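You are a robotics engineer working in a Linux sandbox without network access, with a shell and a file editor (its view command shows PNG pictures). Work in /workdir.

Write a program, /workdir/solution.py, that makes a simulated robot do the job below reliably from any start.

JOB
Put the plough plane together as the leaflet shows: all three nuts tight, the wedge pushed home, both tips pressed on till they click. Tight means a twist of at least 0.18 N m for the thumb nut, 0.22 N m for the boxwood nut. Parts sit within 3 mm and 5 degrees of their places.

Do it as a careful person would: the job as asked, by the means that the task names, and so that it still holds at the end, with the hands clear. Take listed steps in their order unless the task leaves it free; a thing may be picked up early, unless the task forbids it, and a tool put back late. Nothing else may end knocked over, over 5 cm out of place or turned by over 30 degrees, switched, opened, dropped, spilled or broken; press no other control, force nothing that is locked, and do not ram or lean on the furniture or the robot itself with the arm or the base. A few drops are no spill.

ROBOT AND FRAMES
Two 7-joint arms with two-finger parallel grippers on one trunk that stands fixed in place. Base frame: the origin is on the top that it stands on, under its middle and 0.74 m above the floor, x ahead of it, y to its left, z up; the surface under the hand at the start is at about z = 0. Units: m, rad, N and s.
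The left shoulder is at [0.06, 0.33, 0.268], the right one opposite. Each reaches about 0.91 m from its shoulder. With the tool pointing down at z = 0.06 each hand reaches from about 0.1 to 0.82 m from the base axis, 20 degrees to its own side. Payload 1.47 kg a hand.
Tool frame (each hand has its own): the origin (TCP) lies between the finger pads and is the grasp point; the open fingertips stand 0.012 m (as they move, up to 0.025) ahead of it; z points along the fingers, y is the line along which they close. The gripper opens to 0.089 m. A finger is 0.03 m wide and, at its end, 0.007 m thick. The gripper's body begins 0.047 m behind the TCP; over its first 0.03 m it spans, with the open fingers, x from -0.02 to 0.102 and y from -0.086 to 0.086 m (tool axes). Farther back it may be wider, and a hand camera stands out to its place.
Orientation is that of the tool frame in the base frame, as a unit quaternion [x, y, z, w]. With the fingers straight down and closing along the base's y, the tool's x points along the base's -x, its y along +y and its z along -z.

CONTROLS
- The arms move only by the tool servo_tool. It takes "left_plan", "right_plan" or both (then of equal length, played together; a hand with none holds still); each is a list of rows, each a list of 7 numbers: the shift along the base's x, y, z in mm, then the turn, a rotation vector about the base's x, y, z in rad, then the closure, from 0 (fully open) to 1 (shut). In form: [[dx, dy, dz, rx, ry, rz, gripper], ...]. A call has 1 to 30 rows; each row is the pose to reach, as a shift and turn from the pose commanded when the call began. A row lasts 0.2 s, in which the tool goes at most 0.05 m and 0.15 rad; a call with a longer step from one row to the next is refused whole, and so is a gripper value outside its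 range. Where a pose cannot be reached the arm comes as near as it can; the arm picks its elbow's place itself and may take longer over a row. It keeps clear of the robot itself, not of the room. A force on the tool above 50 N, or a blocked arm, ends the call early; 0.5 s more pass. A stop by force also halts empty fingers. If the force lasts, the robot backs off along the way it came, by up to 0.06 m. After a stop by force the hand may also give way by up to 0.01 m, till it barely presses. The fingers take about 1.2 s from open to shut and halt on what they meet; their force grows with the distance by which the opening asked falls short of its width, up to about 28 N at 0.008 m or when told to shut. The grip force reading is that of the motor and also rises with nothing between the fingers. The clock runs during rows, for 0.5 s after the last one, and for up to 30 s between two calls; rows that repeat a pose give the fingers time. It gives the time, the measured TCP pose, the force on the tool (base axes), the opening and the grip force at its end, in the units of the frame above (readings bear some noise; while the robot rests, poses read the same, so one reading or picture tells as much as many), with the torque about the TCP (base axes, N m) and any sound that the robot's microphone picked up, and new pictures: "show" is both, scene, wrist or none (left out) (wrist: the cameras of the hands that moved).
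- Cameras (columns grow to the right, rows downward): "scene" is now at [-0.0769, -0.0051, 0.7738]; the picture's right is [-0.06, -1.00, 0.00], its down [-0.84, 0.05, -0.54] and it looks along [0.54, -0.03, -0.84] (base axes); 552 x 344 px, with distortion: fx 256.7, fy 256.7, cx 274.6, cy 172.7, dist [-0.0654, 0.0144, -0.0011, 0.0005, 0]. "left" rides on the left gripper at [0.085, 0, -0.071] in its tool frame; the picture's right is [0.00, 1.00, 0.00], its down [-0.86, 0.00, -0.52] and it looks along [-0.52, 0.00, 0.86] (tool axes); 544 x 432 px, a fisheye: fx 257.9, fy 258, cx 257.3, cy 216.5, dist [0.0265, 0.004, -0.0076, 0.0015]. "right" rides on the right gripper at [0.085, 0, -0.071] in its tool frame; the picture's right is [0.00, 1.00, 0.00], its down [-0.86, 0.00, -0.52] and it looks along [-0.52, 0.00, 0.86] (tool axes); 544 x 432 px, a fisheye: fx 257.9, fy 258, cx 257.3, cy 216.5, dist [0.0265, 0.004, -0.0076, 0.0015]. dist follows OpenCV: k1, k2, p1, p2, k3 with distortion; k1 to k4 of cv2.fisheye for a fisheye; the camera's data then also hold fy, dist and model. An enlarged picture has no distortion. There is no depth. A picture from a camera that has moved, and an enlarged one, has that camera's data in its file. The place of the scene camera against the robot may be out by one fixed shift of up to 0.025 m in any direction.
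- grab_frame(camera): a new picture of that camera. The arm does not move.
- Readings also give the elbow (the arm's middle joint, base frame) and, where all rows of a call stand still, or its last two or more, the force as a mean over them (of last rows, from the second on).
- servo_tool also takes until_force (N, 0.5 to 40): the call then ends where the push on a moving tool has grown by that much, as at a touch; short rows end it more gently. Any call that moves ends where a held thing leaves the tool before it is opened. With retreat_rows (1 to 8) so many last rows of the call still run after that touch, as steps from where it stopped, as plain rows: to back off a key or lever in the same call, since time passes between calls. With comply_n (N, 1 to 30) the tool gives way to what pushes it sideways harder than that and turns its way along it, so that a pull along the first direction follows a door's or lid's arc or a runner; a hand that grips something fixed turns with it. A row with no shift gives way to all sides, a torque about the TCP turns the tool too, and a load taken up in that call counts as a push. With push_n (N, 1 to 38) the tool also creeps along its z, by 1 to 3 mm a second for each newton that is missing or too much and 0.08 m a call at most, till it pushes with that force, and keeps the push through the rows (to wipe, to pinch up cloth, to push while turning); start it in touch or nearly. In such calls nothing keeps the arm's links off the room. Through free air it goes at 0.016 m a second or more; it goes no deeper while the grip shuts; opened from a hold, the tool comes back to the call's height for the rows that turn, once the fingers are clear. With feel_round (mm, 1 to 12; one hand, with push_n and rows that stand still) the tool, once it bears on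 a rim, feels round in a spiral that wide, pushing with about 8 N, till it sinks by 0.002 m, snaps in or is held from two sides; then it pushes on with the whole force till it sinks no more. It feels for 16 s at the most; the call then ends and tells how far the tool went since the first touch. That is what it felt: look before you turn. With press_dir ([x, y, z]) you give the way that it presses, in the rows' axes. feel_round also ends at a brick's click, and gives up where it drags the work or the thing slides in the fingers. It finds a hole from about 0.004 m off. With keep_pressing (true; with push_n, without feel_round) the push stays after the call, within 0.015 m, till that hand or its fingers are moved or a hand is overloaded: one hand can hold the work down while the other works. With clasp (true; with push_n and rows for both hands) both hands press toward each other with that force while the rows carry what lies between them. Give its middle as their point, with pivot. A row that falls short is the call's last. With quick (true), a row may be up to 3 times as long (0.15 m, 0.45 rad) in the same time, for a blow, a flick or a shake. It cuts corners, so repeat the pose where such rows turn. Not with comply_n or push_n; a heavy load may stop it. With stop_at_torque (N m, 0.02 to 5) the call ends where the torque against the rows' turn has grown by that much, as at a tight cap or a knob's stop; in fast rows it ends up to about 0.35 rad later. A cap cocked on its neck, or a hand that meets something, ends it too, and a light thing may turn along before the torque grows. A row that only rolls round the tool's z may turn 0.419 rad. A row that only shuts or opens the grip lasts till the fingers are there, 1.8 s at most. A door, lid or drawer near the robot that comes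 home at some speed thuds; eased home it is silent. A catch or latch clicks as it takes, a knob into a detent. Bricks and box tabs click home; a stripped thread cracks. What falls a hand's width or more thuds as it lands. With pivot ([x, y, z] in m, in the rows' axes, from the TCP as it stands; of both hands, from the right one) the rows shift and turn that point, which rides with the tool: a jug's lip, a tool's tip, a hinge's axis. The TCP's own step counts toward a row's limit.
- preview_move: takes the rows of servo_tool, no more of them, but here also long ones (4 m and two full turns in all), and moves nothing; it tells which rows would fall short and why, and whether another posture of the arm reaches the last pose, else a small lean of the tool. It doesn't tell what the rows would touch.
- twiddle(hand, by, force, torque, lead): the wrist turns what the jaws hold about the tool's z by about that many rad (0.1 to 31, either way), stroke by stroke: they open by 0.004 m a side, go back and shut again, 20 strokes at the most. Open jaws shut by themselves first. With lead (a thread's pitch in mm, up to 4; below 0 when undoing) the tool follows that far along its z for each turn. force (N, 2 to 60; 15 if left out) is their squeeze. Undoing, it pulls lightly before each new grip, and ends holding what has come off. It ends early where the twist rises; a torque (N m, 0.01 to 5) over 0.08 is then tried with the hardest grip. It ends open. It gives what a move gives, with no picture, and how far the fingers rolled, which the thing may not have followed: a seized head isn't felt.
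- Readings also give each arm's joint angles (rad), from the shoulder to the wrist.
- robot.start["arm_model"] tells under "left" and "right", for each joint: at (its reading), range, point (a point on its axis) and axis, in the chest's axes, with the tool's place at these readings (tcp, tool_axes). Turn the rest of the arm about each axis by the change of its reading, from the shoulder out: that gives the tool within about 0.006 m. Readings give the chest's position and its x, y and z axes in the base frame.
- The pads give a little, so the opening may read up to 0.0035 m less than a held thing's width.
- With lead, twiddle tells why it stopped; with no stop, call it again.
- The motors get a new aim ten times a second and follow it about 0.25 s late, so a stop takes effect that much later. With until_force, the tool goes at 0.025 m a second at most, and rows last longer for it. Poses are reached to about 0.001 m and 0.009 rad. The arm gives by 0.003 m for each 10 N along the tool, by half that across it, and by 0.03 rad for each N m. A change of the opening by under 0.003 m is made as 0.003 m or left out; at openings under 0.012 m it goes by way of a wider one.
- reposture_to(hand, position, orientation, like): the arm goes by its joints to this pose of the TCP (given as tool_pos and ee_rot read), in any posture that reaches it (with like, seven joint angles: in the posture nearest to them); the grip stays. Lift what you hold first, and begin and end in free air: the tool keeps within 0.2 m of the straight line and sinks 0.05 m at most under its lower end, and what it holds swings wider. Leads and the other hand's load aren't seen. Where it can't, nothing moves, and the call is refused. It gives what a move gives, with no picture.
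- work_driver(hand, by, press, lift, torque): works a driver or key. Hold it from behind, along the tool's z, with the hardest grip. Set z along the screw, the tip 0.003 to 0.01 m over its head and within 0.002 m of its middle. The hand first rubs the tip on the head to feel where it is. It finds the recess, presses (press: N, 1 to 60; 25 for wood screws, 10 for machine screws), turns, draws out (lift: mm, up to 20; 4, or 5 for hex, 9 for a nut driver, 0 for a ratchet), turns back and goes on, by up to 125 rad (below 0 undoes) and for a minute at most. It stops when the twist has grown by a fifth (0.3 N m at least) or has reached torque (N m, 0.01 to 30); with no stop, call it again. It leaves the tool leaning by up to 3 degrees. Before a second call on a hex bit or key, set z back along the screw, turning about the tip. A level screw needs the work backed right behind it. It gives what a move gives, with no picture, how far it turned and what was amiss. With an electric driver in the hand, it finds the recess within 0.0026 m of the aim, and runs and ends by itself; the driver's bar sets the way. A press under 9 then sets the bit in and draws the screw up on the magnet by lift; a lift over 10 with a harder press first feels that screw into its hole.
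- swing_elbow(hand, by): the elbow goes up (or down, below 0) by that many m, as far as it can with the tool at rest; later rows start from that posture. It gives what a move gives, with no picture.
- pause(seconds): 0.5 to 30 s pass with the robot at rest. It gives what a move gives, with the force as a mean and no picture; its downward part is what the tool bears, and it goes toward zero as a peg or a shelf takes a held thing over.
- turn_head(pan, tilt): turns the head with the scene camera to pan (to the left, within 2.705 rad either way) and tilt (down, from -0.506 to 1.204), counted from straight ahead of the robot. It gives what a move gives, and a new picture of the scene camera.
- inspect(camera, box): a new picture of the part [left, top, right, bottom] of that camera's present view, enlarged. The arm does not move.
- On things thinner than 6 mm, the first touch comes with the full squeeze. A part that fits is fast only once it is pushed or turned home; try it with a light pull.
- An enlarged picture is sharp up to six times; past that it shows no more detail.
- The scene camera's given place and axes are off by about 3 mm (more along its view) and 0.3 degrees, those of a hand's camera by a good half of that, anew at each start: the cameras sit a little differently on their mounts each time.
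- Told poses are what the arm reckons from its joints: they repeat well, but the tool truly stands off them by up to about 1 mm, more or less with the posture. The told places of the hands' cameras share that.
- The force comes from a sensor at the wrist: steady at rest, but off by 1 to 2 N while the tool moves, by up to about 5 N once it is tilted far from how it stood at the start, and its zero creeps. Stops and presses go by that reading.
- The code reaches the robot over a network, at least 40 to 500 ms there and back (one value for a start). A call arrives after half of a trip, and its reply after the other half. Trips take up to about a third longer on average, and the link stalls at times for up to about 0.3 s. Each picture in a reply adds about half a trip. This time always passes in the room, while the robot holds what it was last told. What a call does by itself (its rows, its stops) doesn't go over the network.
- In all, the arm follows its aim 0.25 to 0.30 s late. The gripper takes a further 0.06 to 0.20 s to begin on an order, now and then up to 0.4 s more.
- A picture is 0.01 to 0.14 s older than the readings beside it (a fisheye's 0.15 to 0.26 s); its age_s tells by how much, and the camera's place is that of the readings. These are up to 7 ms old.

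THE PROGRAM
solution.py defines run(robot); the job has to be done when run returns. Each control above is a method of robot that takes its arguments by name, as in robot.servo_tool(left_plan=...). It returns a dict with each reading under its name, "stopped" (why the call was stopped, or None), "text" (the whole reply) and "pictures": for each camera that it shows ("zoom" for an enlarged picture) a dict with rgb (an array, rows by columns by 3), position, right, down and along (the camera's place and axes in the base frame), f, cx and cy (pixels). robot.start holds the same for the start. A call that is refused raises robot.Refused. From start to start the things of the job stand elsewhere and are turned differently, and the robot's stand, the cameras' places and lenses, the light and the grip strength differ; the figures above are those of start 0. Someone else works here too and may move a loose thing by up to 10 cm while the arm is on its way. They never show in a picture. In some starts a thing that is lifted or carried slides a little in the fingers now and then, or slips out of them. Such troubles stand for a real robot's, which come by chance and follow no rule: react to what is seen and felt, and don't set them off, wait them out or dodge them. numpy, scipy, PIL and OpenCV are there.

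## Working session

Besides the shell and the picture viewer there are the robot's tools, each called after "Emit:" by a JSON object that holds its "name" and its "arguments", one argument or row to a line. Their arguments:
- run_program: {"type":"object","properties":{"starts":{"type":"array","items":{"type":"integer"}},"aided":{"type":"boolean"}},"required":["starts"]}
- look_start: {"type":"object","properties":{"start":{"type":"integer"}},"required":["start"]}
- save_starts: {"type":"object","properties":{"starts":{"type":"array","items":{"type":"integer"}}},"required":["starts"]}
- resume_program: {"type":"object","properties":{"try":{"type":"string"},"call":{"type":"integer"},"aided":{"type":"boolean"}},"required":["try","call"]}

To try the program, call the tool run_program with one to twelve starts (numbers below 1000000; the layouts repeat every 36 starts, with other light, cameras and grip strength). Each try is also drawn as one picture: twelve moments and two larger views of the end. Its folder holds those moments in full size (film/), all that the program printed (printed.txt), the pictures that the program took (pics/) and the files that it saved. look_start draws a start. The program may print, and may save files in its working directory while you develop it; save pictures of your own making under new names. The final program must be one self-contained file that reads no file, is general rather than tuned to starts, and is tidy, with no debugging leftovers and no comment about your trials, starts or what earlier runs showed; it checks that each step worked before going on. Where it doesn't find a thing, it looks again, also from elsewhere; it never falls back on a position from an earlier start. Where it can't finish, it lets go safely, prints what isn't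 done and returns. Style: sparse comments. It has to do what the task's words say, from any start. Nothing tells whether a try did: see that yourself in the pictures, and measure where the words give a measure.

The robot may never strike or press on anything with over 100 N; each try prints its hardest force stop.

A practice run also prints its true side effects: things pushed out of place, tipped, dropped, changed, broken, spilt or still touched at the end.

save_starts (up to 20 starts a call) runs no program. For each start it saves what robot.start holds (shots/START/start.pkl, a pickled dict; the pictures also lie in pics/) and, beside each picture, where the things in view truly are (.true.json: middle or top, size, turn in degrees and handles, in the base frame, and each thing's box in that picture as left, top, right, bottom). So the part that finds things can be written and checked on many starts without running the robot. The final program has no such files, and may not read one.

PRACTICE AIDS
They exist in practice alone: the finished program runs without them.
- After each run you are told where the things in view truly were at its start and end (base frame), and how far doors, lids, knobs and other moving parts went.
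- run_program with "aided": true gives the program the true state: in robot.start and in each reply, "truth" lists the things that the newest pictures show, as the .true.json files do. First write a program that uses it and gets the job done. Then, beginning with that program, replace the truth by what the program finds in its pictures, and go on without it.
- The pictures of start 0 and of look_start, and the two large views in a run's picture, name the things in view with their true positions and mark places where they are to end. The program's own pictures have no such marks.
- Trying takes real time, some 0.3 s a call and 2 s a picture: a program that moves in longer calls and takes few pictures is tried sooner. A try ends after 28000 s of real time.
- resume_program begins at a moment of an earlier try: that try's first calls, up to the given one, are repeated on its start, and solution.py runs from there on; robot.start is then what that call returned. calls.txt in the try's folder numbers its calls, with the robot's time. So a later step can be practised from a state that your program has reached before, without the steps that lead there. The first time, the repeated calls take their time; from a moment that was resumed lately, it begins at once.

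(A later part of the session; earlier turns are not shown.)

```bash
cd /workdir && cat dev/d_shape.py dev/e_parts.py
```

```text
# ---------------------------------------------------------------- shapes and their fit to pictures

class Shape:
    """Faces that hide what lies behind them and edges that show in a picture; sizes are given in mm."""

    def __init__(self):
        self.faces, self.edges = [], []

    def face(self, *corners):
        c = np.array(corners) * MM
        self.faces += [(c[0], a, b) for a, b in zip(c[1:], c[2:])]

    def edge(self, a, b, n1, n2, sharp=True):
        self.edges.append([np.array(a) * MM, np.array(b) * MM, unit(n1), unit(n2), np.full(3, float(sharp))])

    def prism(self, outline, z0, z1, foot=True):
        """An upright prism on an anticlockwise outline."""
        low, high = (np.c_[outline, np.full(len(outline), float(z))] for z in (z0, z1))
        sides = unit(np.cross(np.roll(low, -1, 0) - low, UP))
        for i in range(len(low)):
            k = (i + 1) % len(low)
            self.face(low[i], low[k], high[k], high[i])
            self.face(high.mean(0), high[i], high[k])
            self.face(low.mean(0), low[k], low[i])
            self.edge(high[i], high[k], sides[i], UP)
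            self.edge(low[i], high[i], sides[i], sides[i - 1], sides[i] @ sides[i - 1] < 0.8)
            if foot:
                self.edge(low[i], low[k], sides[i], -UP)
        return self

    def box(self, x0, x1, y0, y1, z0, z1, foot=True):
        return self.prism([(x0, y0), (x1, y0), (x1, y1), (x0, y1)], z0, z1, foot)

    def lathe(self, profile, x=0.0, y=0.0, faint=(), n=32):
        """A turned part; its profile of (radius, height) runs up the outside and over the top."""
        out = np.array([level(a) for a in np.arange(n) * 2 * np.pi / n])
        mid = unit(out + np.roll(out, -1, 0))
        rings = [out * r * 1.003 + [x, y, z] for r, z in profile]
        normals = [unit(mid * (z1 - z0) - UP * (r1 - r0)) for (r0, z0), (r1, z1) in zip(profile, profile[1:])]
        for j, ring in enumerate(rings):
            for i in range(n):
                k = (i + 1) % n
                if j < len(normals):
                    self.face(ring[i], ring[k], rings[j + 1][k], rings[j + 1][i])
                    if profile[j + 1][1] > profile[j][1] + 0.05:
                        self.edge(ring[i], rings[j + 1][i], normals[j][i], normals[j][i - 1], False)
                if profile[j][0] > 0:
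                    self.edge(ring[i], ring[k], normals[max(j - 1, 0)][i], normals[min(j, len(normals) - 1)][i], j not in faint)
        return self

    def mark(self, points, normal):
        """A closed line on a face."""
        for a, b in zip(points, np.roll(points, -1, 0)):
            self.edge(a, b, normal, normal)
        return self

    def bore(self, x, y, top, radius):
        for z, normal in ((top, UP), (0, -UP)):
            self.mark([level(a) * radius * 1.003 + [x, y, z] for a in np.arange(32) * np.pi / 16], normal)
        return self

    def done(self):
        self.faces, self.edges = np.array(self.faces), np.array(self.edges)
        return self

    def samples(self, eye, spacing):
        """Points and directions along the edges that can show from `eye`."""
        a, b, n1, n2, sharp = self.edges.transpose(1, 0, 2)
        view = unit(eye - (a + b) / 2)
        f1, f2 = (view * n1).sum(1), (view * n2).sum(1)
        shows = ((f1 * f2 < 0) | ((sharp[:, 0] > 0) & (np.maximum(f1, f2) > 0.1))) & (norm(b - a) > 1e-5)
        counts = np.where(shows, np.maximum(1, np.round(norm(b - a) / spacing)), 0).astype(int)
        index = np.repeat(np.arange(len(a)), counts)
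        t = (np.arange(len(index)) - np.repeat(np.cumsum(counts) - counts, counts) + 0.5) / counts[index]
        self.picked = index, t  #DBG
        return a[index] + t[:, None] * (b - a)[index], unit(b - a)[index]


def hidden(eye, points, faces, slack=0.0004):
    """Which points lie behind one of the triangles."""
    a, b, c = (faces - eye).transpose(1, 0, 2)
    volume = (a * np.cross(b, c)).sum(1)
    keep = np.abs(volume) > 1e-14
    planes = [(np.cross(u, v)[keep] / volume[keep, None]).astype(np.float32) for u, v in ((a, b), (b, c), (c, a))]
    d = points - eye
    d = (d * (1 - slack / norm(d))[:, None]).astype(np.float32)
    u, v, w = (d @ x.T for x in planes)
    return ((u >= 0) & (v >= 0) & (w >= 0) & (u + v + w > 1)).any(1)


class View:
    """A picture with its camera."""

    def __init__(self, picture, blockers=()):
        self.rgb = picture["rgb"]
        axes = Rotation.from_matrix(np.array([picture["right"], picture["down"], picture["along"]]).T).as_matrix()
        self.told = self.pose = Pose(picture["position"], axes)
        self.f = vec(picture["f"], picture.get("fy", picture["f"]))
        self.centre = vec(picture["cx"], picture["cy"])
        self.model, self.dist = picture.get("model"), picture.get("dist")
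        self.blockers = list(blockers)
        self.cache = {}

    def project(self, points):
        v = self.pose.inv()(points)
        n = v[..., :2] / np.maximum(v[..., 2:], 1e-3)
        r = np.maximum(norm(n), 1e-9)[..., None]
        if self.model == "fisheye":
            a = np.arctan(r)
            n = n / r * a * (1 + sum(k * a ** (2 * i + 2) for i, k in enumerate(self.dist)))
        elif self.model:
            r = np.minimum(r, 1.6)
            n = n * (1 + self.dist[0] * r ** 2 + self.dist[1] * r ** 4)
        return n * self.f + self.centre

    def inside(self, uv, border=2):
        height, width = self.rgb.shape[:2]
        ok = ((uv >= border) & (uv <= vec(width, height) - 1 - border)).all(-1)
        return ok & (norm(uv - self.centre) < 265) if self.model == "fisheye" else ok

    def pixel(self, point):
        """The size of a pixel at this point."""
        v = self.pose.inv()(point)
        return (norm(v) if self.model == "fisheye" else v[2]) / self.f[0]

    def gradients(self):
        if "gradients" not in self.cache:
            image = cv2.GaussianBlur(self.rgb.astype(np.float32), (0, 0), 1.1)
            grey = image.mean(2, keepdims=True)
            image = grey + 2.0 * (image - grey)
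            scale = 16 * np.sqrt(cv2.GaussianBlur(grey, (0, 0), 6) + 10)[..., None]
            gx, gy = (cv2.Sobel(image, cv2.CV_32F, dx, 1 - dx, ksize=3) / scale for dx in (1, 0))
            self.cache["gradients"] = gx, gy, max(0.05, 2.5 * np.median(np.sqrt((gx ** 2 + gy ** 2).sum(2))))
        return self.cache["gradients"]


class Outline:
    """A shape's edges in one view, and where the picture has edges across them."""

    def __init__(self, view, shape, pose, reach, others=()):
        pixel = view.pixel(pose(shape.edges[:, 0].mean(0)))
        points, along = shape.samples(pose.inv()(view.pose.p), max(0.0008, 4 * pixel))
        keep = ~hidden(pose.inv()(view.pose.p), points, shape.faces)
        points, along, self.whole = pose(points), along @ pose.m.T, keep.sum()
        uv = view.project(points)
        keep &= view.inside(uv, 4)
        for thing, place in [*others, *view.blockers]:
            if keep.any():
                keep[keep] = ~hidden(place.inv()(view.pose.p), place.inv()(points[keep]), thing.faces)
        self.picked = [x[keep] for x in shape.picked]  #DBG
        self.view, self.points, self.uv, self.pixel = view, points[keep], uv[keep], pixel
        tangent = unit(view.project(self.points + 1e-4 * along[keep]) - self.uv)
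        self.normal = tangent[:, ::-1] * [1, -1]
        self.pull = np.stack([((view.project(self.points + 1e-5 * e) - self.uv) * self.normal).sum(1) / 1e-5
                              for e in np.eye(3)], 1)
        self.span = int(np.clip(1.2 * reach / pixel, 5, 150))
        offsets = np.arange(-self.span, self.span + 1)
        self.peak = self.where = np.zeros((0, len(offsets)))
        if not keep.any():
            return
        gx, gy, floor = view.gradients()
        across = alongside = 0
        for side in (-1.5, 0, 1.5):
            at = (self.uv + side * tangent)[:, None] + offsets[:, None] * self.normal[:, None]
            x, y = (cv2.remap(g, at.astype(np.float32), None, cv2.INTER_CUBIC) for g in (gx, gy))
            across = across + x * self.normal[:, :1, None] + y * self.normal[:, 1:, None]
            alongside = alongside + x * tangent[:, :1, None] + y * tangent[:, 1:, None]
        r, stray = norm(across) / 3, norm(alongside) / 3
        before, after = np.roll(r, 1, 1), np.roll(r, -1, 1)
        top = (r > before) & (r >= after) & (r > floor) & (stray < 0.5 * r) & (np.abs(offsets) < self.span)
        self.peak = top * r / (r + 3 * floor)
        self.where = offsets + top * 0.5 * (before - after) / np.minimum(before - 2 * r + after, -1e-6)

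    def jacobian(self, about):
        return np.c_[self.pull, np.cross(self.points - about, self.pull)]

    def scores(self, shifts, tolerance):
        """Edge evidence for each row of shifts (pixels along the normals)."""
        soft = ndimage.maximum_filter1d(self.peak, 2 * int(tolerance / 2) + 1, 1)
        soft = ndimage.gaussian_filter1d(soft, max(0.6, tolerance / 2), 1)
        index = np.clip(np.rint(shifts).astype(int) + self.span, 0, 2 * self.span)
        return soft[np.arange(len(soft)), index].sum(1)

    def match(self, shift, sigma):
        """The likely offset of each edge point, and the trust in it."""
        w = self.peak * np.exp(-0.5 * ((self.where - shift[:, None]) / sigma) ** 2)
        total = w.sum(1)
        return (w * self.where).sum(1) / np.maximum(total, 1e-9), total / (total + 0.15)

    def support(self):
        return ((self.peak > 0) & (np.abs(self.where) < max(1.3, 0.00025 / self.pixel))).any(1)


def settle(outlines, jacobians, prior, start, widest):
    """Least squares on the edges, with a window that narrows; `prior` is the spread of each unknown."""
    x = np.array(start, float)
    for share in (1, 0.7, 0.5, 0.35, 0.25, 0.15, 0, 0):
        a, b = np.diag(1 / np.array(prior) ** 2), np.zeros(len(x))
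        for o, jac in zip(outlines, jacobians):
            sigma = max(1.2, 0.00015 / o.pixel, share * widest / o.pixel)
            target, trust = o.match(jac @ x, sigma)
            weighted = jac.T * trust * 0.3 / max(1.0, 0.00015 / o.pixel) ** 2
            a, b = a + weighted @ jac, b + weighted @ target
        x = np.linalg.solve(a, b)
    return x, np.linalg.inv(a)


def best_of(fits):
    return max(fits, key=lambda pair: pair[1], default=(None, 0.0))


def fit(views, shape, pose, reach=0.004, spin=0.0, rise=0.0, rock=0.0, others=(), axes=None, whole=0.0):
    """The pose at which the shape's edges lie on the pictures' edges, and the share of them that do.

    The search covers `reach` sideways and `spin` in yaw; `rise` and `rock` are the spreads of height and tilt.
    At least the share `whole` of the edges counts, hidden or not.
    """
    axes = np.eye(3) if axes is None else axes
    basis = np.kron(np.eye(2), axes)
    prior = np.maximum(vec(reach, reach, rise, *np.broadcast_to(rock, 2), spin), 1e-6)
    for stage in range(3):
        outlines = [Outline(v, shape, pose, 0.002, others) for v in views]
        points = np.vstack([o.points for o in outlines])
        if len(points) < 12:
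            return pose, 0.0
        about = points.mean(0) if spin else pose.p
        lever = np.sqrt((norm(points - about) ** 2).mean())
        start, cell = np.zeros(6), max(reach / 10, spin * lever / 10)
        if stage == 0:
            outlines = [Outline(v, shape, pose, 1.4 * reach + 1.5 * spin * lever, others) for v in views]
        outlines = [o for o in outlines if len(o.points)]
        jacobians = [o.jacobian(about) @ basis for o in outlines]
        if stage == 0:
            side = np.linspace(-reach, reach, 2 * int(round(reach / cell)) + 1)
            turns = np.linspace(-spin, spin, 2 * int(round(spin * lever / cell)) + 1)
            tries = np.insert(grid(side, side, turns), [2, 2, 2], 0, 1)
            start = tries[np.argmax(sum(o.scores(tries @ j.T, cell / o.pixel) for o, j in zip(outlines, jacobians)))]
        x, _ = settle(outlines, jacobians, prior, start, (1.5 * cell, 0.0005, 0.0003)[stage])
        x = basis @ x
        pose = pose.turned(x[3:], about).shifted(x[:3])
    outlines = [Outline(v, shape, pose, 0.001, others) for v in views]
    support = np.concatenate([o.support() for o in outlines])
    return pose, support.sum() / max(len(support), whole * outlines[0].whole) if len(support) >= 12 else 0.0


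# ---------------------------------------------------------------- the parts, measured in mm

WALL = 0.456
LEAFLET_LEAN = np.radians(30)
ARM_X = 0.060
ARM_TOP = 0.113
COLLAR_SEAT = 0.038
STOCK_SEAT = COLLAR_SEAT + 0.012
STOCK_TOP = STOCK_SEAT + 0.030
TIP_SEAT = 0.105
FENCE_BOXES = [([-.123, -.037, 0], [.123, .077, .020]), ([-.1, -.016, 0], [.1, .059, .038])]
RACK_BOXES = [([-.03, -.03, 0], [.14, .03, .008]), ([.105, -.026, 0], [.115, .026, .017])]
PEGS = [Pose([x, 0, 0.017]) for x in (0, 0.055)]
POST = [(7.95, 38), (7.95, 79.5), (7.6, 80), (7.6, 100), (7.95, 101.1), (5.95, 105.1), (4.45, 105.1), (4.45, 113), (0, 113)]


def fence_shape():
    s = Shape().box(-122.4, 122.4, -36.1, 76.4, 0, 19.3).box(-100, 100, 13.8, 58.2, 19.3, 27.7)
    s.box(-100, 100, 40.3, 58.2, 27.7, 32.3, foot=False)
    for x in (-60, 60):
        s.box(x - 15.8, x + 15.8, -15.6, 15.8, 19.3, 38).lathe(POST, x, faint=(2, 3), n=20)
    return s.done()


def rack_shape():
    s = Shape().box(-30, 140, -30, 30, 0, 8).box(105, 115, -26, 26, 8, 17)
    for x in (0, 55):
        s.lathe([(7.25, 8), (7.25, 23), (0, 23)], x, n=20)
    return s.done()


def leaflet_shape():
    s, top = Shape(), 265
    corners = [(-210, 0, 0), (210, 0, 0), (210, top * np.tan(LEAFLET_LEAN), top), (-210, top * np.tan(LEAFLET_LEAN), top)]
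    s.face(*corners)
    return s.mark(corners, [0, -np.cos(LEAFLET_LEAN), np.sin(LEAFLET_LEAN)]).done()


def stock_shape():
    s = Shape().box(-7.5, 7.5, -22, 22, 0, 27)
    s.prism([(-100, 22), (-100, -11), (-89, -22), (-7.5, -22), (-7.5, 22)], 0, 30)
    s.prism([(7.5, 22), (7.5, -22), (89, -22), (100, -11), (100, 22)], 0, 30)
    s.box(-98, -18, 22, 36, 13.5, 16.5).box(2, 98, 22, 36, 13.5, 16.5)
    s.bore(-60, 2, 30, 8.4).bore(60, 2, 30, 8.4).lathe([(3, 27), (3, 39.2), (2.2, 40), (0, 40)], 0, -2, n=16)
    s.mark([(18, -22, 9), (40, -22, 9), (40, -22, 21), (18, -22, 21)], [0, -1, 0])
    return s.prism([(40, -22), (49.5, -32), (51.5, -30), (44, -22)], 10, 20).done()


def wedge_shape():
    head = [(36.8 + 10.3 * np.cos(a), 10.3 * np.sin(a)) for a in np.radians(np.arange(-150, 151, 30))]
    return Shape().prism([(-47, -4.68), (20.6, -9.1), (20.6, -6.2), *head, (20.6, 6.2), (20.6, 9.1), (-47, 4.68)], 0, 11).done()


def hand_shape(width):
    s, half, tip = Shape(), width / 2 / MM, finger_reach(width) / MM
    for side in (1, -1):
        for x, y0, y1, z0, z1 in ((15.3, -0.3, 7.3, tip - 38, tip + .3), (9.5, 7, 14, tip - 38, tip - 13), (17, 3, 32, -60, tip - 37)):
            s.box(-x, x, *sorted([side * (half + y0), side * (half + y1)]), z0, z1)
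    return s.box(-31, 31, -50, 50, -100, -47).done()


def fingertip_shape(width):
    """The lines along which the hand's own camera sees the fingertips end."""
    s, half, tip = Shape().box(0, 1, 0, 1, -90, -89), width / 2 / MM, finger_reach(width) / MM
    s.edges = []
    for side in (1, -1):
        for ends in (((-12, 0, -.3), (12, 0, -.3)), ((-15, 0, 3), (-15, 0, 28)), ((15, 2.5, .3), (15, 6, .3)), ((15, 7.1, 1.5), (15, 7.1, 10))):
            s.edge(*[(x + 0.7, side * (half + y), tip - z - 2.2) for x, y, z in ends], [1, 0, -1], [1, 0, -1])
    return s.done()


def ring(profile, faint=()):
    return Shape().lathe(profile + profile[:1] * (profile[0][0] > 0), faint=faint).done()


class Kind:
    """A kind of part: its shape, its bulk as boxes or a drum, and its grips.

    A grip is the point between the pads, the way the camera then faces (None: any), the width and the
    height of the fingertips, all in the part's own frame. Rough grips do for moving it aside. Pinches do
    when it has fallen over: a point, the line along which the fingers close, and the width.
    """

    def __init__(self, name, colour, shape, grips, pinches, boxes=(), rough=(), reversible=False):
        self.name, self.shape, self.colour, self.reversible = name, shape, colour, reversible
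        self.pinches = [(vec(*point) * MM, axis, width * MM) for point, axis, width in pinches]
        self.grips, self.rough = ([(vec(x, y, 0) * MM, yaw, width * MM, low * MM) for x, y, yaw, width, low in rows]
                                  for rows in (grips, rough))
        self.boxes = [(vec(*box[::2]) * MM, vec(*box[1::2]) * MM) for box in boxes]
        self.corners = corners = np.unique(shape.faces.reshape(-1, 3), axis=0)
        self.round = not boxes
        self.height = corners[:, 2].max()
        self.middle = (corners.min(0) + corners.max(0)) / 2
        self.radius = norm((corners - self.middle)[:, :2]).max()

    def distance(self, pose, points):
        if self.round:
            local = pose.inv()(points) - self.middle
            d = np.stack([norm(local[..., :2]) - self.radius, np.abs(local[..., 2]) - self.height / 2], -1)
            return norm(np.maximum(d, 0)) + np.minimum(d.max(-1), 0)
        return np.min([box_distance(points, pose, low, high) for low, high in self.boxes], 0)

    def balls(self):
        if self.round:
            return np.array([[*self.middle, self.radius]])
        out = []
        for low, high in self.boxes:
            size = np.sort(high - low)[1]
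            spots = [np.linspace(a + min(size, b - a) / 2, b - min(size, b - a) / 2, int(np.ceil((b - a) / size - 1e-6)))
                     for a, b in zip(low, high)]
            out += [[*p, size / 2] for p in grid(*spots)]
        return np.array(out)

    @cached_property
    def toppled(self):
        """For each of DIRECTIONS that points down at first, the one that does when the part has toppled to rest."""
        volumes = np.linalg.det(self.shape.faces)
        levers, downs = self.corners - volumes @ self.shape.faces.sum(1) / 4 / volumes.sum(), DIRECTIONS
        for step in np.geomspace(0.07, 0.002, 500):
            lowest = levers[np.argmax(downs @ levers.T, 1)]
            downs = unit(downs + step * unit(np.cross(downs, np.cross(downs, lowest))))
        downs = np.c_[norm(downs[:, :2]), np.zeros(len(downs)), downs[:, 2]] if self.round else downs
        return np.where(self.reversible & (downs[:, 2:] > 0.99), -UP, downs)

    def upset(self, downs):
        """How far from upright the part will lie, on average, if it is let go with these directions down."""
        weights = np.exp((downs @ DIRECTIONS.T - 1) / 0.015)
        return weights @ np.arccos(np.clip(-self.toppled[:, 2], -1, 1)) / weights.sum(-1)

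    def spins(self, pose):
        """Whether a turn about the vertical shows on the part in this pose."""
        return not self.round or pose.tilt > 0.1

    def laid(self, m):
        """The part with these axes, on the table at the origin."""
        return Pose(-(m @ self.middle) * [1, 1, 0] - UP * (self.corners @ m[2]).min(), m)

    @cached_property
    def falls(self):
        """The poses other than upright in which the part can come to rest."""
        if self.round:
            return [self.laid(rot(angle * Y)) for angle in (QUARTER, np.pi)[:2 - self.reversible]]
        downs, out = self.toppled[self.toppled[:, 2] > -0.9], []
        while len(downs):
            group = max(downs @ downs.T > 0.995, key=sum)
            if group.sum() > 0.015 * len(DIRECTIONS):
                out.append(self.laid(Rotation.align_vectors([-UP], [downs[group].mean(0)])[0].as_matrix()))
            downs = downs[~group]
        return out


def diameters(height, width):
    return [((0, 0, height), level(a), width) for a in ROUND[:12]]


DIRECTIONS = np.array([np.sqrt(1 - z * z) * level(2.4 * i) + z * UP for i, z in enumerate(np.linspace(-0.999, 0.999, 1000))])
X, Y, Z = np.eye(3)
QUARTER = np.pi / 2
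COLLAR = Kind("spacer collar", "red", ring([(8.3, 0), (18.6, 0), (18.6, 11.3), (18.0, 12), (8.3, 12)]),
              [(0, 0, None, 37.2, 4.5)], diameters(6, 37.2), reversible=True)
STOCK = Kind("stock", "red", stock_shape(), [(0, 0, 0, 44, 19), (0, 0, np.pi, 44, 19)],
             [((0, 0, 3), Y, 44), ((0, 0, 26), Y, 44), ((0, 14, 15), Z, 30), ((0, -14, 15), Z, 30)],
             [(-100, 100, -22, 22, 0, 30), (-98, 98, 22, 36, 13, 17), (38, 52, -32, -22, 10, 20), (-3, 3, -5, 1, 30, 40)],
             [(0, -2, None, 6, 31.5)])
STOP = Kind("depth stop", "brass", Shape().box(-6.8, 6.8, -17.7, 26, 0, 5.7).box(-21.7, 21.7, 26, 30.6, 0, 18).bore(0, 0, 5.7, 3.75).done(),
            [(0, 28.3, -QUARTER, 43.4, 5.5), (0, 28.3, 0, 4.6, 8), (0, 28.3, np.pi, 4.6, 8), (0, 28.3, QUARTER, 43.4, 5.5)],
            [((0, 28.3, z), X, 43.4) for z in (4, 13)] + [((x, 28.3, 12), Y, 4.6) for x in (-14, 0, 14)]
            + [((0, y, 2.85), axis, width) for y in (-10, 8) for axis, width in ((X, 13.6), (Z, 5.7))],
            [(-7, 7, -18, 26, 0, 6), (-22, 22, 26, 31, 0, 18)],
            [(0, 28.3, side + turn, width, 12.5) for side in (0, np.pi) for turn, width in ((0, 4.6), (QUARTER, 43.4))]
            + [(0, y, side, 13.6, 1.5) for y in (6, -8) for side in (QUARTER, -QUARTER)])
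THUMB = Kind("thumb nut", "brass", ring([(3.3, 0), (7, 0), (7, 5), (12.95, 5), (12.95, 15), (3.3, 15)]),
             [(0, 0, None, 25.8, 6)], diameters(10, 25.8))
WASHER = Kind("brass washer", "brass", ring([(8.5, 0), (17.85, 0), (17.85, 4), (8.5, 4)]),
              [(0, 0, None, 35.6, -3)], diameters(2, 35.6), reversible=True)
NUT = Kind("boxwood nut", "yellow", ring([(8.26, 0), (19.6, 0), (19.6, 2.5), (18.8, 4), (19.8, 10), (18.5, 14), (12, 16), (8.26, 16)], (4, 6)),
           [(0, 0, None, 39.4, 3)], diameters(8, 39.4))
WEDGE = Kind("wedge", "dark", wedge_shape(), [(28, 0, np.pi, 20.6, 1.5), (28, 0, 0, 20.6, 1.5)], [((10, 0, 5.5), Z, 11)],
             [(-47, -10, -7, 7, 0, 11), (-10, 47, -10, 10, 0, 11)],
             [(x, 0, side + skew, width + 36 * abs(skew), 1.5) for skew in (0, .45, -.45) for x, width in ((0, 16), (-30, 12)) for side in (0, np.pi)],
             reversible=True)
TIP = Kind("arm tip", "white", ring([(0, 8), (4.5, 8), (4.5, 0), (7.64, 0), (7.64, 10.65), (5.92, 14.7), (0, 16.8)], (1, 4)),
           [(0, 0, None, 15.4, 3)], diameters(6, 15.4))
FENCE, RACK, LEAFLET = fence_shape(), rack_shape(), leaflet_shape()
POST_SHAPE = Shape().lathe(POST, faint=(2, 3)).done()
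STUD = Shape().lathe([(3, 0), (3, 6.5), (2.2, 7.3), (0, 7.3)], n=16).done()
MAST = Shape().lathe([(53, 0), (53, 46), (0, 46)], n=12).box(-125, 75, -26, 26, 81, 104).done()


class Part:
    def __init__(self, kind, pose):
        self.kind, self.pose = kind, pose
        self.held = self.fitted = False

    def distance(self, points):
        return self.kind.distance(self.pose, points)

    @property
    def fallen(self):
        return bool(self.pose.m[2, 2] < 0.8)

    @property
    def middle(self):
        return self.pose(self.kind.middle)

    @property
    def corners(self):
        return self.pose(self.kind.corners)
```

```bash
cd /workdir && cat dev/c_rig.py
```

```text
class Room:
    """What stands on and round the table."""

    def __init__(self):
        self.fence = self.rack = self.leaflet = None
        self.parts, self.lost = [], []

    def shapes(self, *skip):
        fixed = [(FENCE, self.fence), (RACK, self.rack), (LEAFLET, self.leaflet), (MAST, Pose())]
        return [(shape, pose) for shape, pose in fixed if pose is not None and shape not in skip] + [
            (part.kind.shape, part.pose) for part in self.parts if part not in skip]

    def mislaid(self, kind):
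        """Whether a part of this kind has gone astray, and so may have fallen over."""
        return any(part.kind is kind for part in self.lost)

    def forget(self, part):
        self.parts.remove(part)
        self.lost.append(part)

    def far_things(self, points):
        """Distance to the head's mast, the walls and the leaflet."""
        mast = [drum_distance(points, np.zeros(3), .053, .05), drum_distance(points, np.zeros(3), .046, .09),
                box_distance(points, Pose(), [-.13, -.027, .08], [.076, .027, .105])]
        d = [np.min(mast, 0) + 0.006, rod_distance(points, [0, 0, .1], [-.17, 0, .75], .025), points[..., 0] + 0.28]
        if self.fence is not None:
            d.append(WALL - self.fence.inv()(points)[..., 1])
        if self.leaflet is not None:
            x, y, z = np.moveaxis(self.leaflet.inv()(points), -1, 0)
            slope = -y * np.cos(LEAFLET_LEAN) + z * np.sin(LEAFLET_LEAN)
            face = np.stack([np.abs(x) - .22, slope - .004, z - .267], -1)
            d.append(norm(np.maximum(face, 0)) + np.minimum(face.max(-1), 0))
        return np.min(d, 0)

    def near_things(self, points, skip=None, table=True):
        """Distance to the table, the jig, the rack and the parts."""
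        d = [points[..., 2] + (0 if table else 1)]
        if self.fence is not None:
            d += [box_distance(points, self.fence, low, high) for low, high in FENCE_BOXES]
            d += [drum_distance(points, self.fence([x, 0, 0]), .008, ARM_TOP) for x in (-ARM_X, ARM_X)]
        if self.rack is not None:
            d += [box_distance(points, self.rack, low, high) for low, high in RACK_BOXES]
            d += [drum_distance(points, self.rack(peg.p * [1, 1, 0]), .0073, .023) for peg in PEGS]
        d += [part.distance(points) for part in self.parts if part is not skip and not part.held]
        return np.min(d, 0)


SWERVES = grid([0, -0.015, 0.015], [0, -0.015, 0.015], [0, -0.13, 0.13])


class Rig:
    """The robot, with moves that are checked against the room before they are made."""

    def __init__(self, robot):
        self.robot = robot
        self.state = dict(robot.start)
        chest = np.array(self.state["chest position"])
        self.arms = {h: Arm(self.state["arm_model"][h], chest, side) for h, side in zip(HANDS, (1, -1))}
        self.room = Room()
        self.aim = {h: self.reading(h) for h in HANDS}
        self.closure = {h: 0.0 for h in HANDS}
        self.load = {h: np.zeros((0, 4)) for h in HANDS}
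        self.lens = {name: View(picture) for name, picture in self.state["pictures"].items()}
        self.lens_error = {name: np.zeros(3) for name in self.lens}
        self.least_width = {h: -1.0 for h in HANDS}
        self.clicked = False
        self.resting = {h: (arm.centres[:4], arm.radii[:4]) for h, arm in self.arms.items()}

    def call(self, name, **arguments):
        try:
            reply = getattr(self.robot, name)(**arguments)
        except self.robot.Refused as refusal:
            raise Failed(f"{name} was refused: {refusal}")
        if "left_tool_pos" in reply:
            self.state = dict(reply)
        self.clicked |= "heard: snap" in reply["text"]
        debug_call(self, name, arguments, reply)  #DBG
        return reply

    def reading(self, h):
        return Pose(self.state[h + "_tool_pos"], Rotation.from_quat(self.state[h + "_ee_rot"]).as_matrix())

    def pose(self, h):
        """Where the tool was last sent, which is steadier than its reading."""
        return self.aim[h]

    def joints(self, h):
        return np.array(self.state[h + "_joint angles"])

    def width(self, h):
        return self.state[h + "_grip_width"]

    def force(self, h):
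        return np.array(self.state[h + "_force"])

    def twist(self, h):
        return self.state[h + "_ft_torque"][2]

    def row(self, h, pose, width=None):
        if width is not None:
            self.closure[h] = float(np.clip(1 - width / OPEN, 0, 1))
        here = self.pose(h)
        return [*map(float, (pose.p - here.p) / MM), *map(float, rotvec(pose.m @ here.m.T)), self.closure[h]]

    def servo(self, h, rows, **options):
        here = self.pose(h)
        reply = self.call("servo_tool", **{h + "_plan": rows}, **options)
        way, reading = [here] + [here.turned(row[3:6]).shifted(np.array(row[:3]) * MM) for row in rows], self.reading(h)
        self.aim[h] = reading if reply["stopped"] else way[-1]
        if "on the row" in str(reply["stopped"]):
            self.aim[h] = min((x for a, b in zip(way, way[1:]) for x in steps(a, b, 0.0002)), key=lambda x: norm(x.p - reading.p))
        off, angle = self.aim[h].gap(reading)
        if off > 0.015 or angle > 0.05:
            self.aim[h] = reading
        self.check_hold(h)
        return reply

    def check_hold(self, h):
        if self.width(h) < self.least_width[h]:
            raise Failed("the part slipped out of the fingers")

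    def follow(self, h, poses, **options):
        while poses:
            here = self.pose(h)
            count = next((i for i, x in enumerate(poses[:30]) if here.gap(x)[1] > 2.8), 30)
            lead = steps(here, poses[0], 0.048, 0.145)
            batch, poses = (lead + poses[1:count])[:30], (lead + poses[1:count])[30:] + poses[count:]
            reply = self.servo(h, [self.row(h, x) for x in batch], **options)
            if reply["stopped"]:
                break
        return reply

    def move(self, h, goal, step=0.04, rest=0, **options):
        return self.follow(h, steps(self.pose(h), goal, step) + [goal] * rest, **options)

    def shift(self, h, by, **options):
        return self.move(h, self.pose(h).shifted(by), **options)

    def grip(self, h, width):
        return self.servo(h, [self.row(h, self.pose(h), width)])

    def view(self, h, picture):
        """A hand camera's picture; its place also tells the tool's place better than the plain reading does."""
        view, tool = View(picture), self.reading(h)
        tool = self.aim[h] = tool.shifted(view.pose.p - tool(CAMERA.p))
        view.pose = view.pose.shifted(tool.m @ self.lens_error[h])
        view.blockers = [(hand_shape(self.width(h)), tool)]
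        return view

    def zoom(self, camera, point, size):
        """An enlarged picture that takes in `size` round a point."""
        lens = self.lens[camera]
        lens.pose = self.pose(camera) * CAMERA if camera in HANDS else lens.told.shifted(self.lens_error[camera])
        frame = vec(*lens.rgb.shape[1::-1])
        half = np.minimum(size / 2 / lens.pixel(point), frame / 2)
        middle = np.clip(lens.project(point), half, frame - half)
        picture = self.call("inspect", camera=camera, box=[int(x) for x in (*(middle - half), *(middle + half))])["pictures"]["zoom"]
        debug_picture(self, camera, picture)  #DBG
        if camera in HANDS:
            return self.view(camera, picture)
        view = View(picture)
        view.pose = view.pose.shifted(self.lens_error[camera])
        return view

    def turn_head(self, pan, tilt):
        self.lens["scene"] = View(self.call("turn_head", pan=pan, tilt=tilt)["pictures"]["scene"])

    def balls(self, hands=HANDS):
        """The arms and the sockets behind their feet, as far as they may hide something."""
        sockets = [[*self.arms[h].shoulder[:2] - [0.08, 0], 0.05, 0.07] for h in HANDS]
        return np.vstack([sockets, *(np.c_[self.body(h)] for h in hands)])

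    def hand_points(self, h, p, m, width=None, laden=True):
        balls = hand_balls(self.width(h) if width is None else width)
        balls = np.vstack([balls, self.load[h]]) if laden else balls
        return np.einsum("nab,kb->nka", m, balls[:, :3]) + p[:, None], balls[:, 3]

    def body(self, h):
        here = self.pose(h)
        points, radii = self.hand_points(h, *stacked([here]))
        return np.vstack([self.arms[h].balls(self.joints(h))[0], points[0]]), np.r_[self.arms[h].radii, radii]

    def clearance(self, h, q, width=None, other=True):
        """Least room to spare for each posture, leaving out the small things that the fingers work among.

        The other arm counts as it stands or, without `other`, as it will when it is parked.
        """
        arm = self.arms[h]
        links = arm.balls(q)
        hand, radii = self.hand_points(h, *arm.forward(q), width)
        points, radii = np.concatenate([links[:, 4:], hand], 1), np.r_[arm.radii[4:], radii]
        room = [(self.room.far_things(points) - radii).min(1),
                (self.room.near_things(links[:, 7:]) - arm.radii[7:]).min(1)]
        outer = 12
        own = norm(points[:, outer:, None] - links[:, None, :7]) - radii[outer:, None] - arm.radii[:7]
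        room.append(own.min((1, 2)))
        centres, sizes = self.body(opposite(h)) if other else self.resting[opposite(h)]
        big = sizes > 0.007
        room.append((norm(points[:, :, None] - centres[big]) - radii[:, None] - sizes[big]).min((1, 2)) - 0.01)
        return np.min(room, 0)

    def way_clearance(self, h, p, m):
        points, radii = self.hand_points(h, p, m)
        return (self.room.near_things(points) - radii).min(1)

    def hand_clearance(self, h, p, m, width, skip=None):
        """Room to spare between the bare hand and what stands on the table, which itself may be grazed."""
        points, radii = self.hand_points(h, p, m, width, False)
        spare = (self.room.near_things(points, skip, False) - radii).min(1)
        return np.where((points[..., 2] - radii).min(1) > -0.0015, spare, -1.0)

    def trace(self, h, q, poses):
        """The postures that the servo would pass through, or None if it would fall short."""
        arm, out = self.arms[h], []
        for x in poses:
            new, miss = arm.solve(q, x.p, x.m[None], steps=5)
            if miss[0] > 1e-3 or not arm.within(new)[0] or np.abs(new - q).max() > 0.6:
                return None
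            q = new
            out.append(new[0])
        return np.array(out)

    def safe(self, h, q, margin=0.012):
        if q is None:
            return False
        now = self.clearance(h, self.joints(h))[0]
        return self.clearance(h, q).min() >= min(margin, now - 0.006)

    def climb(self, h, pose, q):
        """For each of some heights, the steps that get hand and load there; they swerve where the arm is cramped."""
        arm, path, out = self.arms[h], [], {}
        points, radii = self.hand_points(h, *stacked([pose]))
        bottom = (points[0, :, 2] - radii).min()
        for height in (.05, .14, .22, .3):
            while bottom < height - 0.005:
                for swerves in (SWERVES[:1], SWERVES):
                    options = [pose.shifted([x, y, 0.02]).turned(UP * turn) for x, y, turn in swerves]
                    postures, miss = arm.solve(np.tile(q, (len(options), 1)), *stacked(options), steps=5)
                    cost = (6 * np.maximum(0, 0.028 - self.clearance(h, postures)) + 0.3 * np.maximum(0, 0.75 - postures[:, 3])
                            + 20 * miss + norm(swerves * [1, 1, 0.1]))
                    if cost[0] < 0.012:
                        break
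                    for share in (0.5, 1):
                        cost[1:] += self.way_clearance(h, *stacked([pose.toward(x, share) for x in options]))[1:] < 0.002
                pose, q, bottom = options[np.argmin(cost)], postures[np.argmin(cost)], bottom + 0.02
                path.append(pose)
            out[height] = list(path) or [pose]
        return out

    def plan(self, h, goal, then=()):
        """Legs that lead clear of everything to the goal, in a posture that also allows the poses in `then`."""
        arm, here, q0 = self.arms[h], self.pose(h), self.joints(h)
        sequel = [x for a, b in zip([goal, *then], then) for x in steps(a, b, 0.03, 0.3)]
        if here.gap(goal)[0] < 0.09 and here.gap(goal)[1] < 0.5 and norm((goal.p - here.p)[:2]) < 0.015:
            path = steps(here, goal)
            if self.safe(h, self.trace(h, q0, path + sequel)):
                return [("servo", path)]
        starts = {}
        for height, rise in self.climb(h, here, q0).items():
            first = self.trace(h, q0, rise)
            if self.safe(h, first):
                starts[height] = rise[-1], hastened(here, rise), first[-1]
        ends = {height: (rise[-1], hastened(rise[-1], rise[-2::-1] + [goal]))
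                for height, rise in self.climb(h, goal, arm.postures([goal])[0][0]).items()}
        pairs = sorted(((a, b) for a in starts for b in ends), key=lambda pair: sum(pair) + 0.1 * abs(pair[0] - pair[1]))
        for by_joints in (False, True):
            for a, b in pairs:
                (start, rise, q), (end, fall) = starts[a], ends[b]
                for swivel in (0.0, 0.45, -0.45, 0.9) if by_joints else (0.0,):
                    q1, sound = arm.postures([end], swivel)
                    if not sound[0]:
                        continue
                    sweep = np.linspace(q, q1[0], 60)
                    p, m = arm.forward(sweep)
                    t = np.linspace(0, 1, len(p))[:, None]
                    line = start.p + t * (end.p - start.p)
                    if by_joints:
                        if (self.way_clearance(h, p, m).min() > 0.04 and norm(p - line).max() < 0.19 and self.safe(h, sweep, 0.015)
                                and self.safe(h, self.trace(h, q1, fall + sequel))):
                            return [("servo", rise), ("joints", end, q1[0]), ("servo", fall)]
                        continue
                    for track in (line, p + (1 - t) * (start.p - p[0])):
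                        track[:, 2] = np.maximum(track[:, 2], line[:, 2])
                        if self.way_clearance(h, track, m).min() < 0.012:
                            continue
                        path = rise + thinned([Pose(*x) for x in zip(track, m)]) + fall
                        trace = self.trace(h, q0, path + sequel)
                        if self.safe(h, trace) and abs(trace[len(path) - 1, 2]) < 0.9:
                            return [("servo", path)]
        return None

    def travel(self, h, goal, then=(), legs=None):
        for attempt in range(3):
            legs = legs if legs and not attempt else self.plan(h, goal, then)
            if legs is None:
                raise Awkward(f"the {h} arm has no clear way")
            for kind, *leg in legs:
                if kind == "joints":
                    reply = self.call("reposture_to", hand=h, position=leg[0].p.tolist(), like=leg[1].tolist(),
                                      orientation=Rotation.from_matrix(leg[0].m).as_quat().tolist())
                    self.aim[h] = self.reading(h)
                    self.check_hold(h)
                elif len(legs) == 1 or self.pose(h).gap(leg[0][-1])[0] > 0.003:
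                    reply = self.follow(h, leg[0])
                else:
                    continue
                if reply["stopped"]:
                    break
            off, angle = self.reading(h).gap(goal)
            if off < 0.004 and angle < 0.03:
                return
        raise Failed(f"the {h} hand did not arrive")


def opposite(h):
    return HANDS[h == "left"]


def steps(a, b, step=0.045, turn=0.135):
    off, angle = a.gap(b)
    n = int(np.ceil(max(off / step, angle / turn, 1e-6)))
    return [a.toward(b, i / n) for i in range(1, n + 1)]


def hastened(start, poses):
    """The same path, with short steps in one straight line joined in pairs."""
    out = [start]
    for x, after in zip(poses, poses[1:]):
        if max(out[-1].toward(after, 0.5).gap(x)) > 1e-5 or out[-1].gap(after)[0] > 0.045 or out[-1].gap(after)[1] > 0.14:
            out.append(x)
    return out[1:] + poses[-1:]


def thinned(poses):
    """The same path in even steps that each fit one row."""
    cost = np.cumsum([0] + [max(np.array(a.gap(b)) / (0.044, 0.132)) + 1e-9 for a, b in zip(poses, poses[1:])])
    marks = np.interp(np.linspace(0, cost[-1], int(cost[-1]) + 2)[1:], cost, np.arange(len(poses)))
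    return [poses[min(int(t), len(poses) - 2)].toward(poses[min(int(t), len(poses) - 2) + 1], t - min(int(t), len(poses) - 2))
            for t in marks]
```

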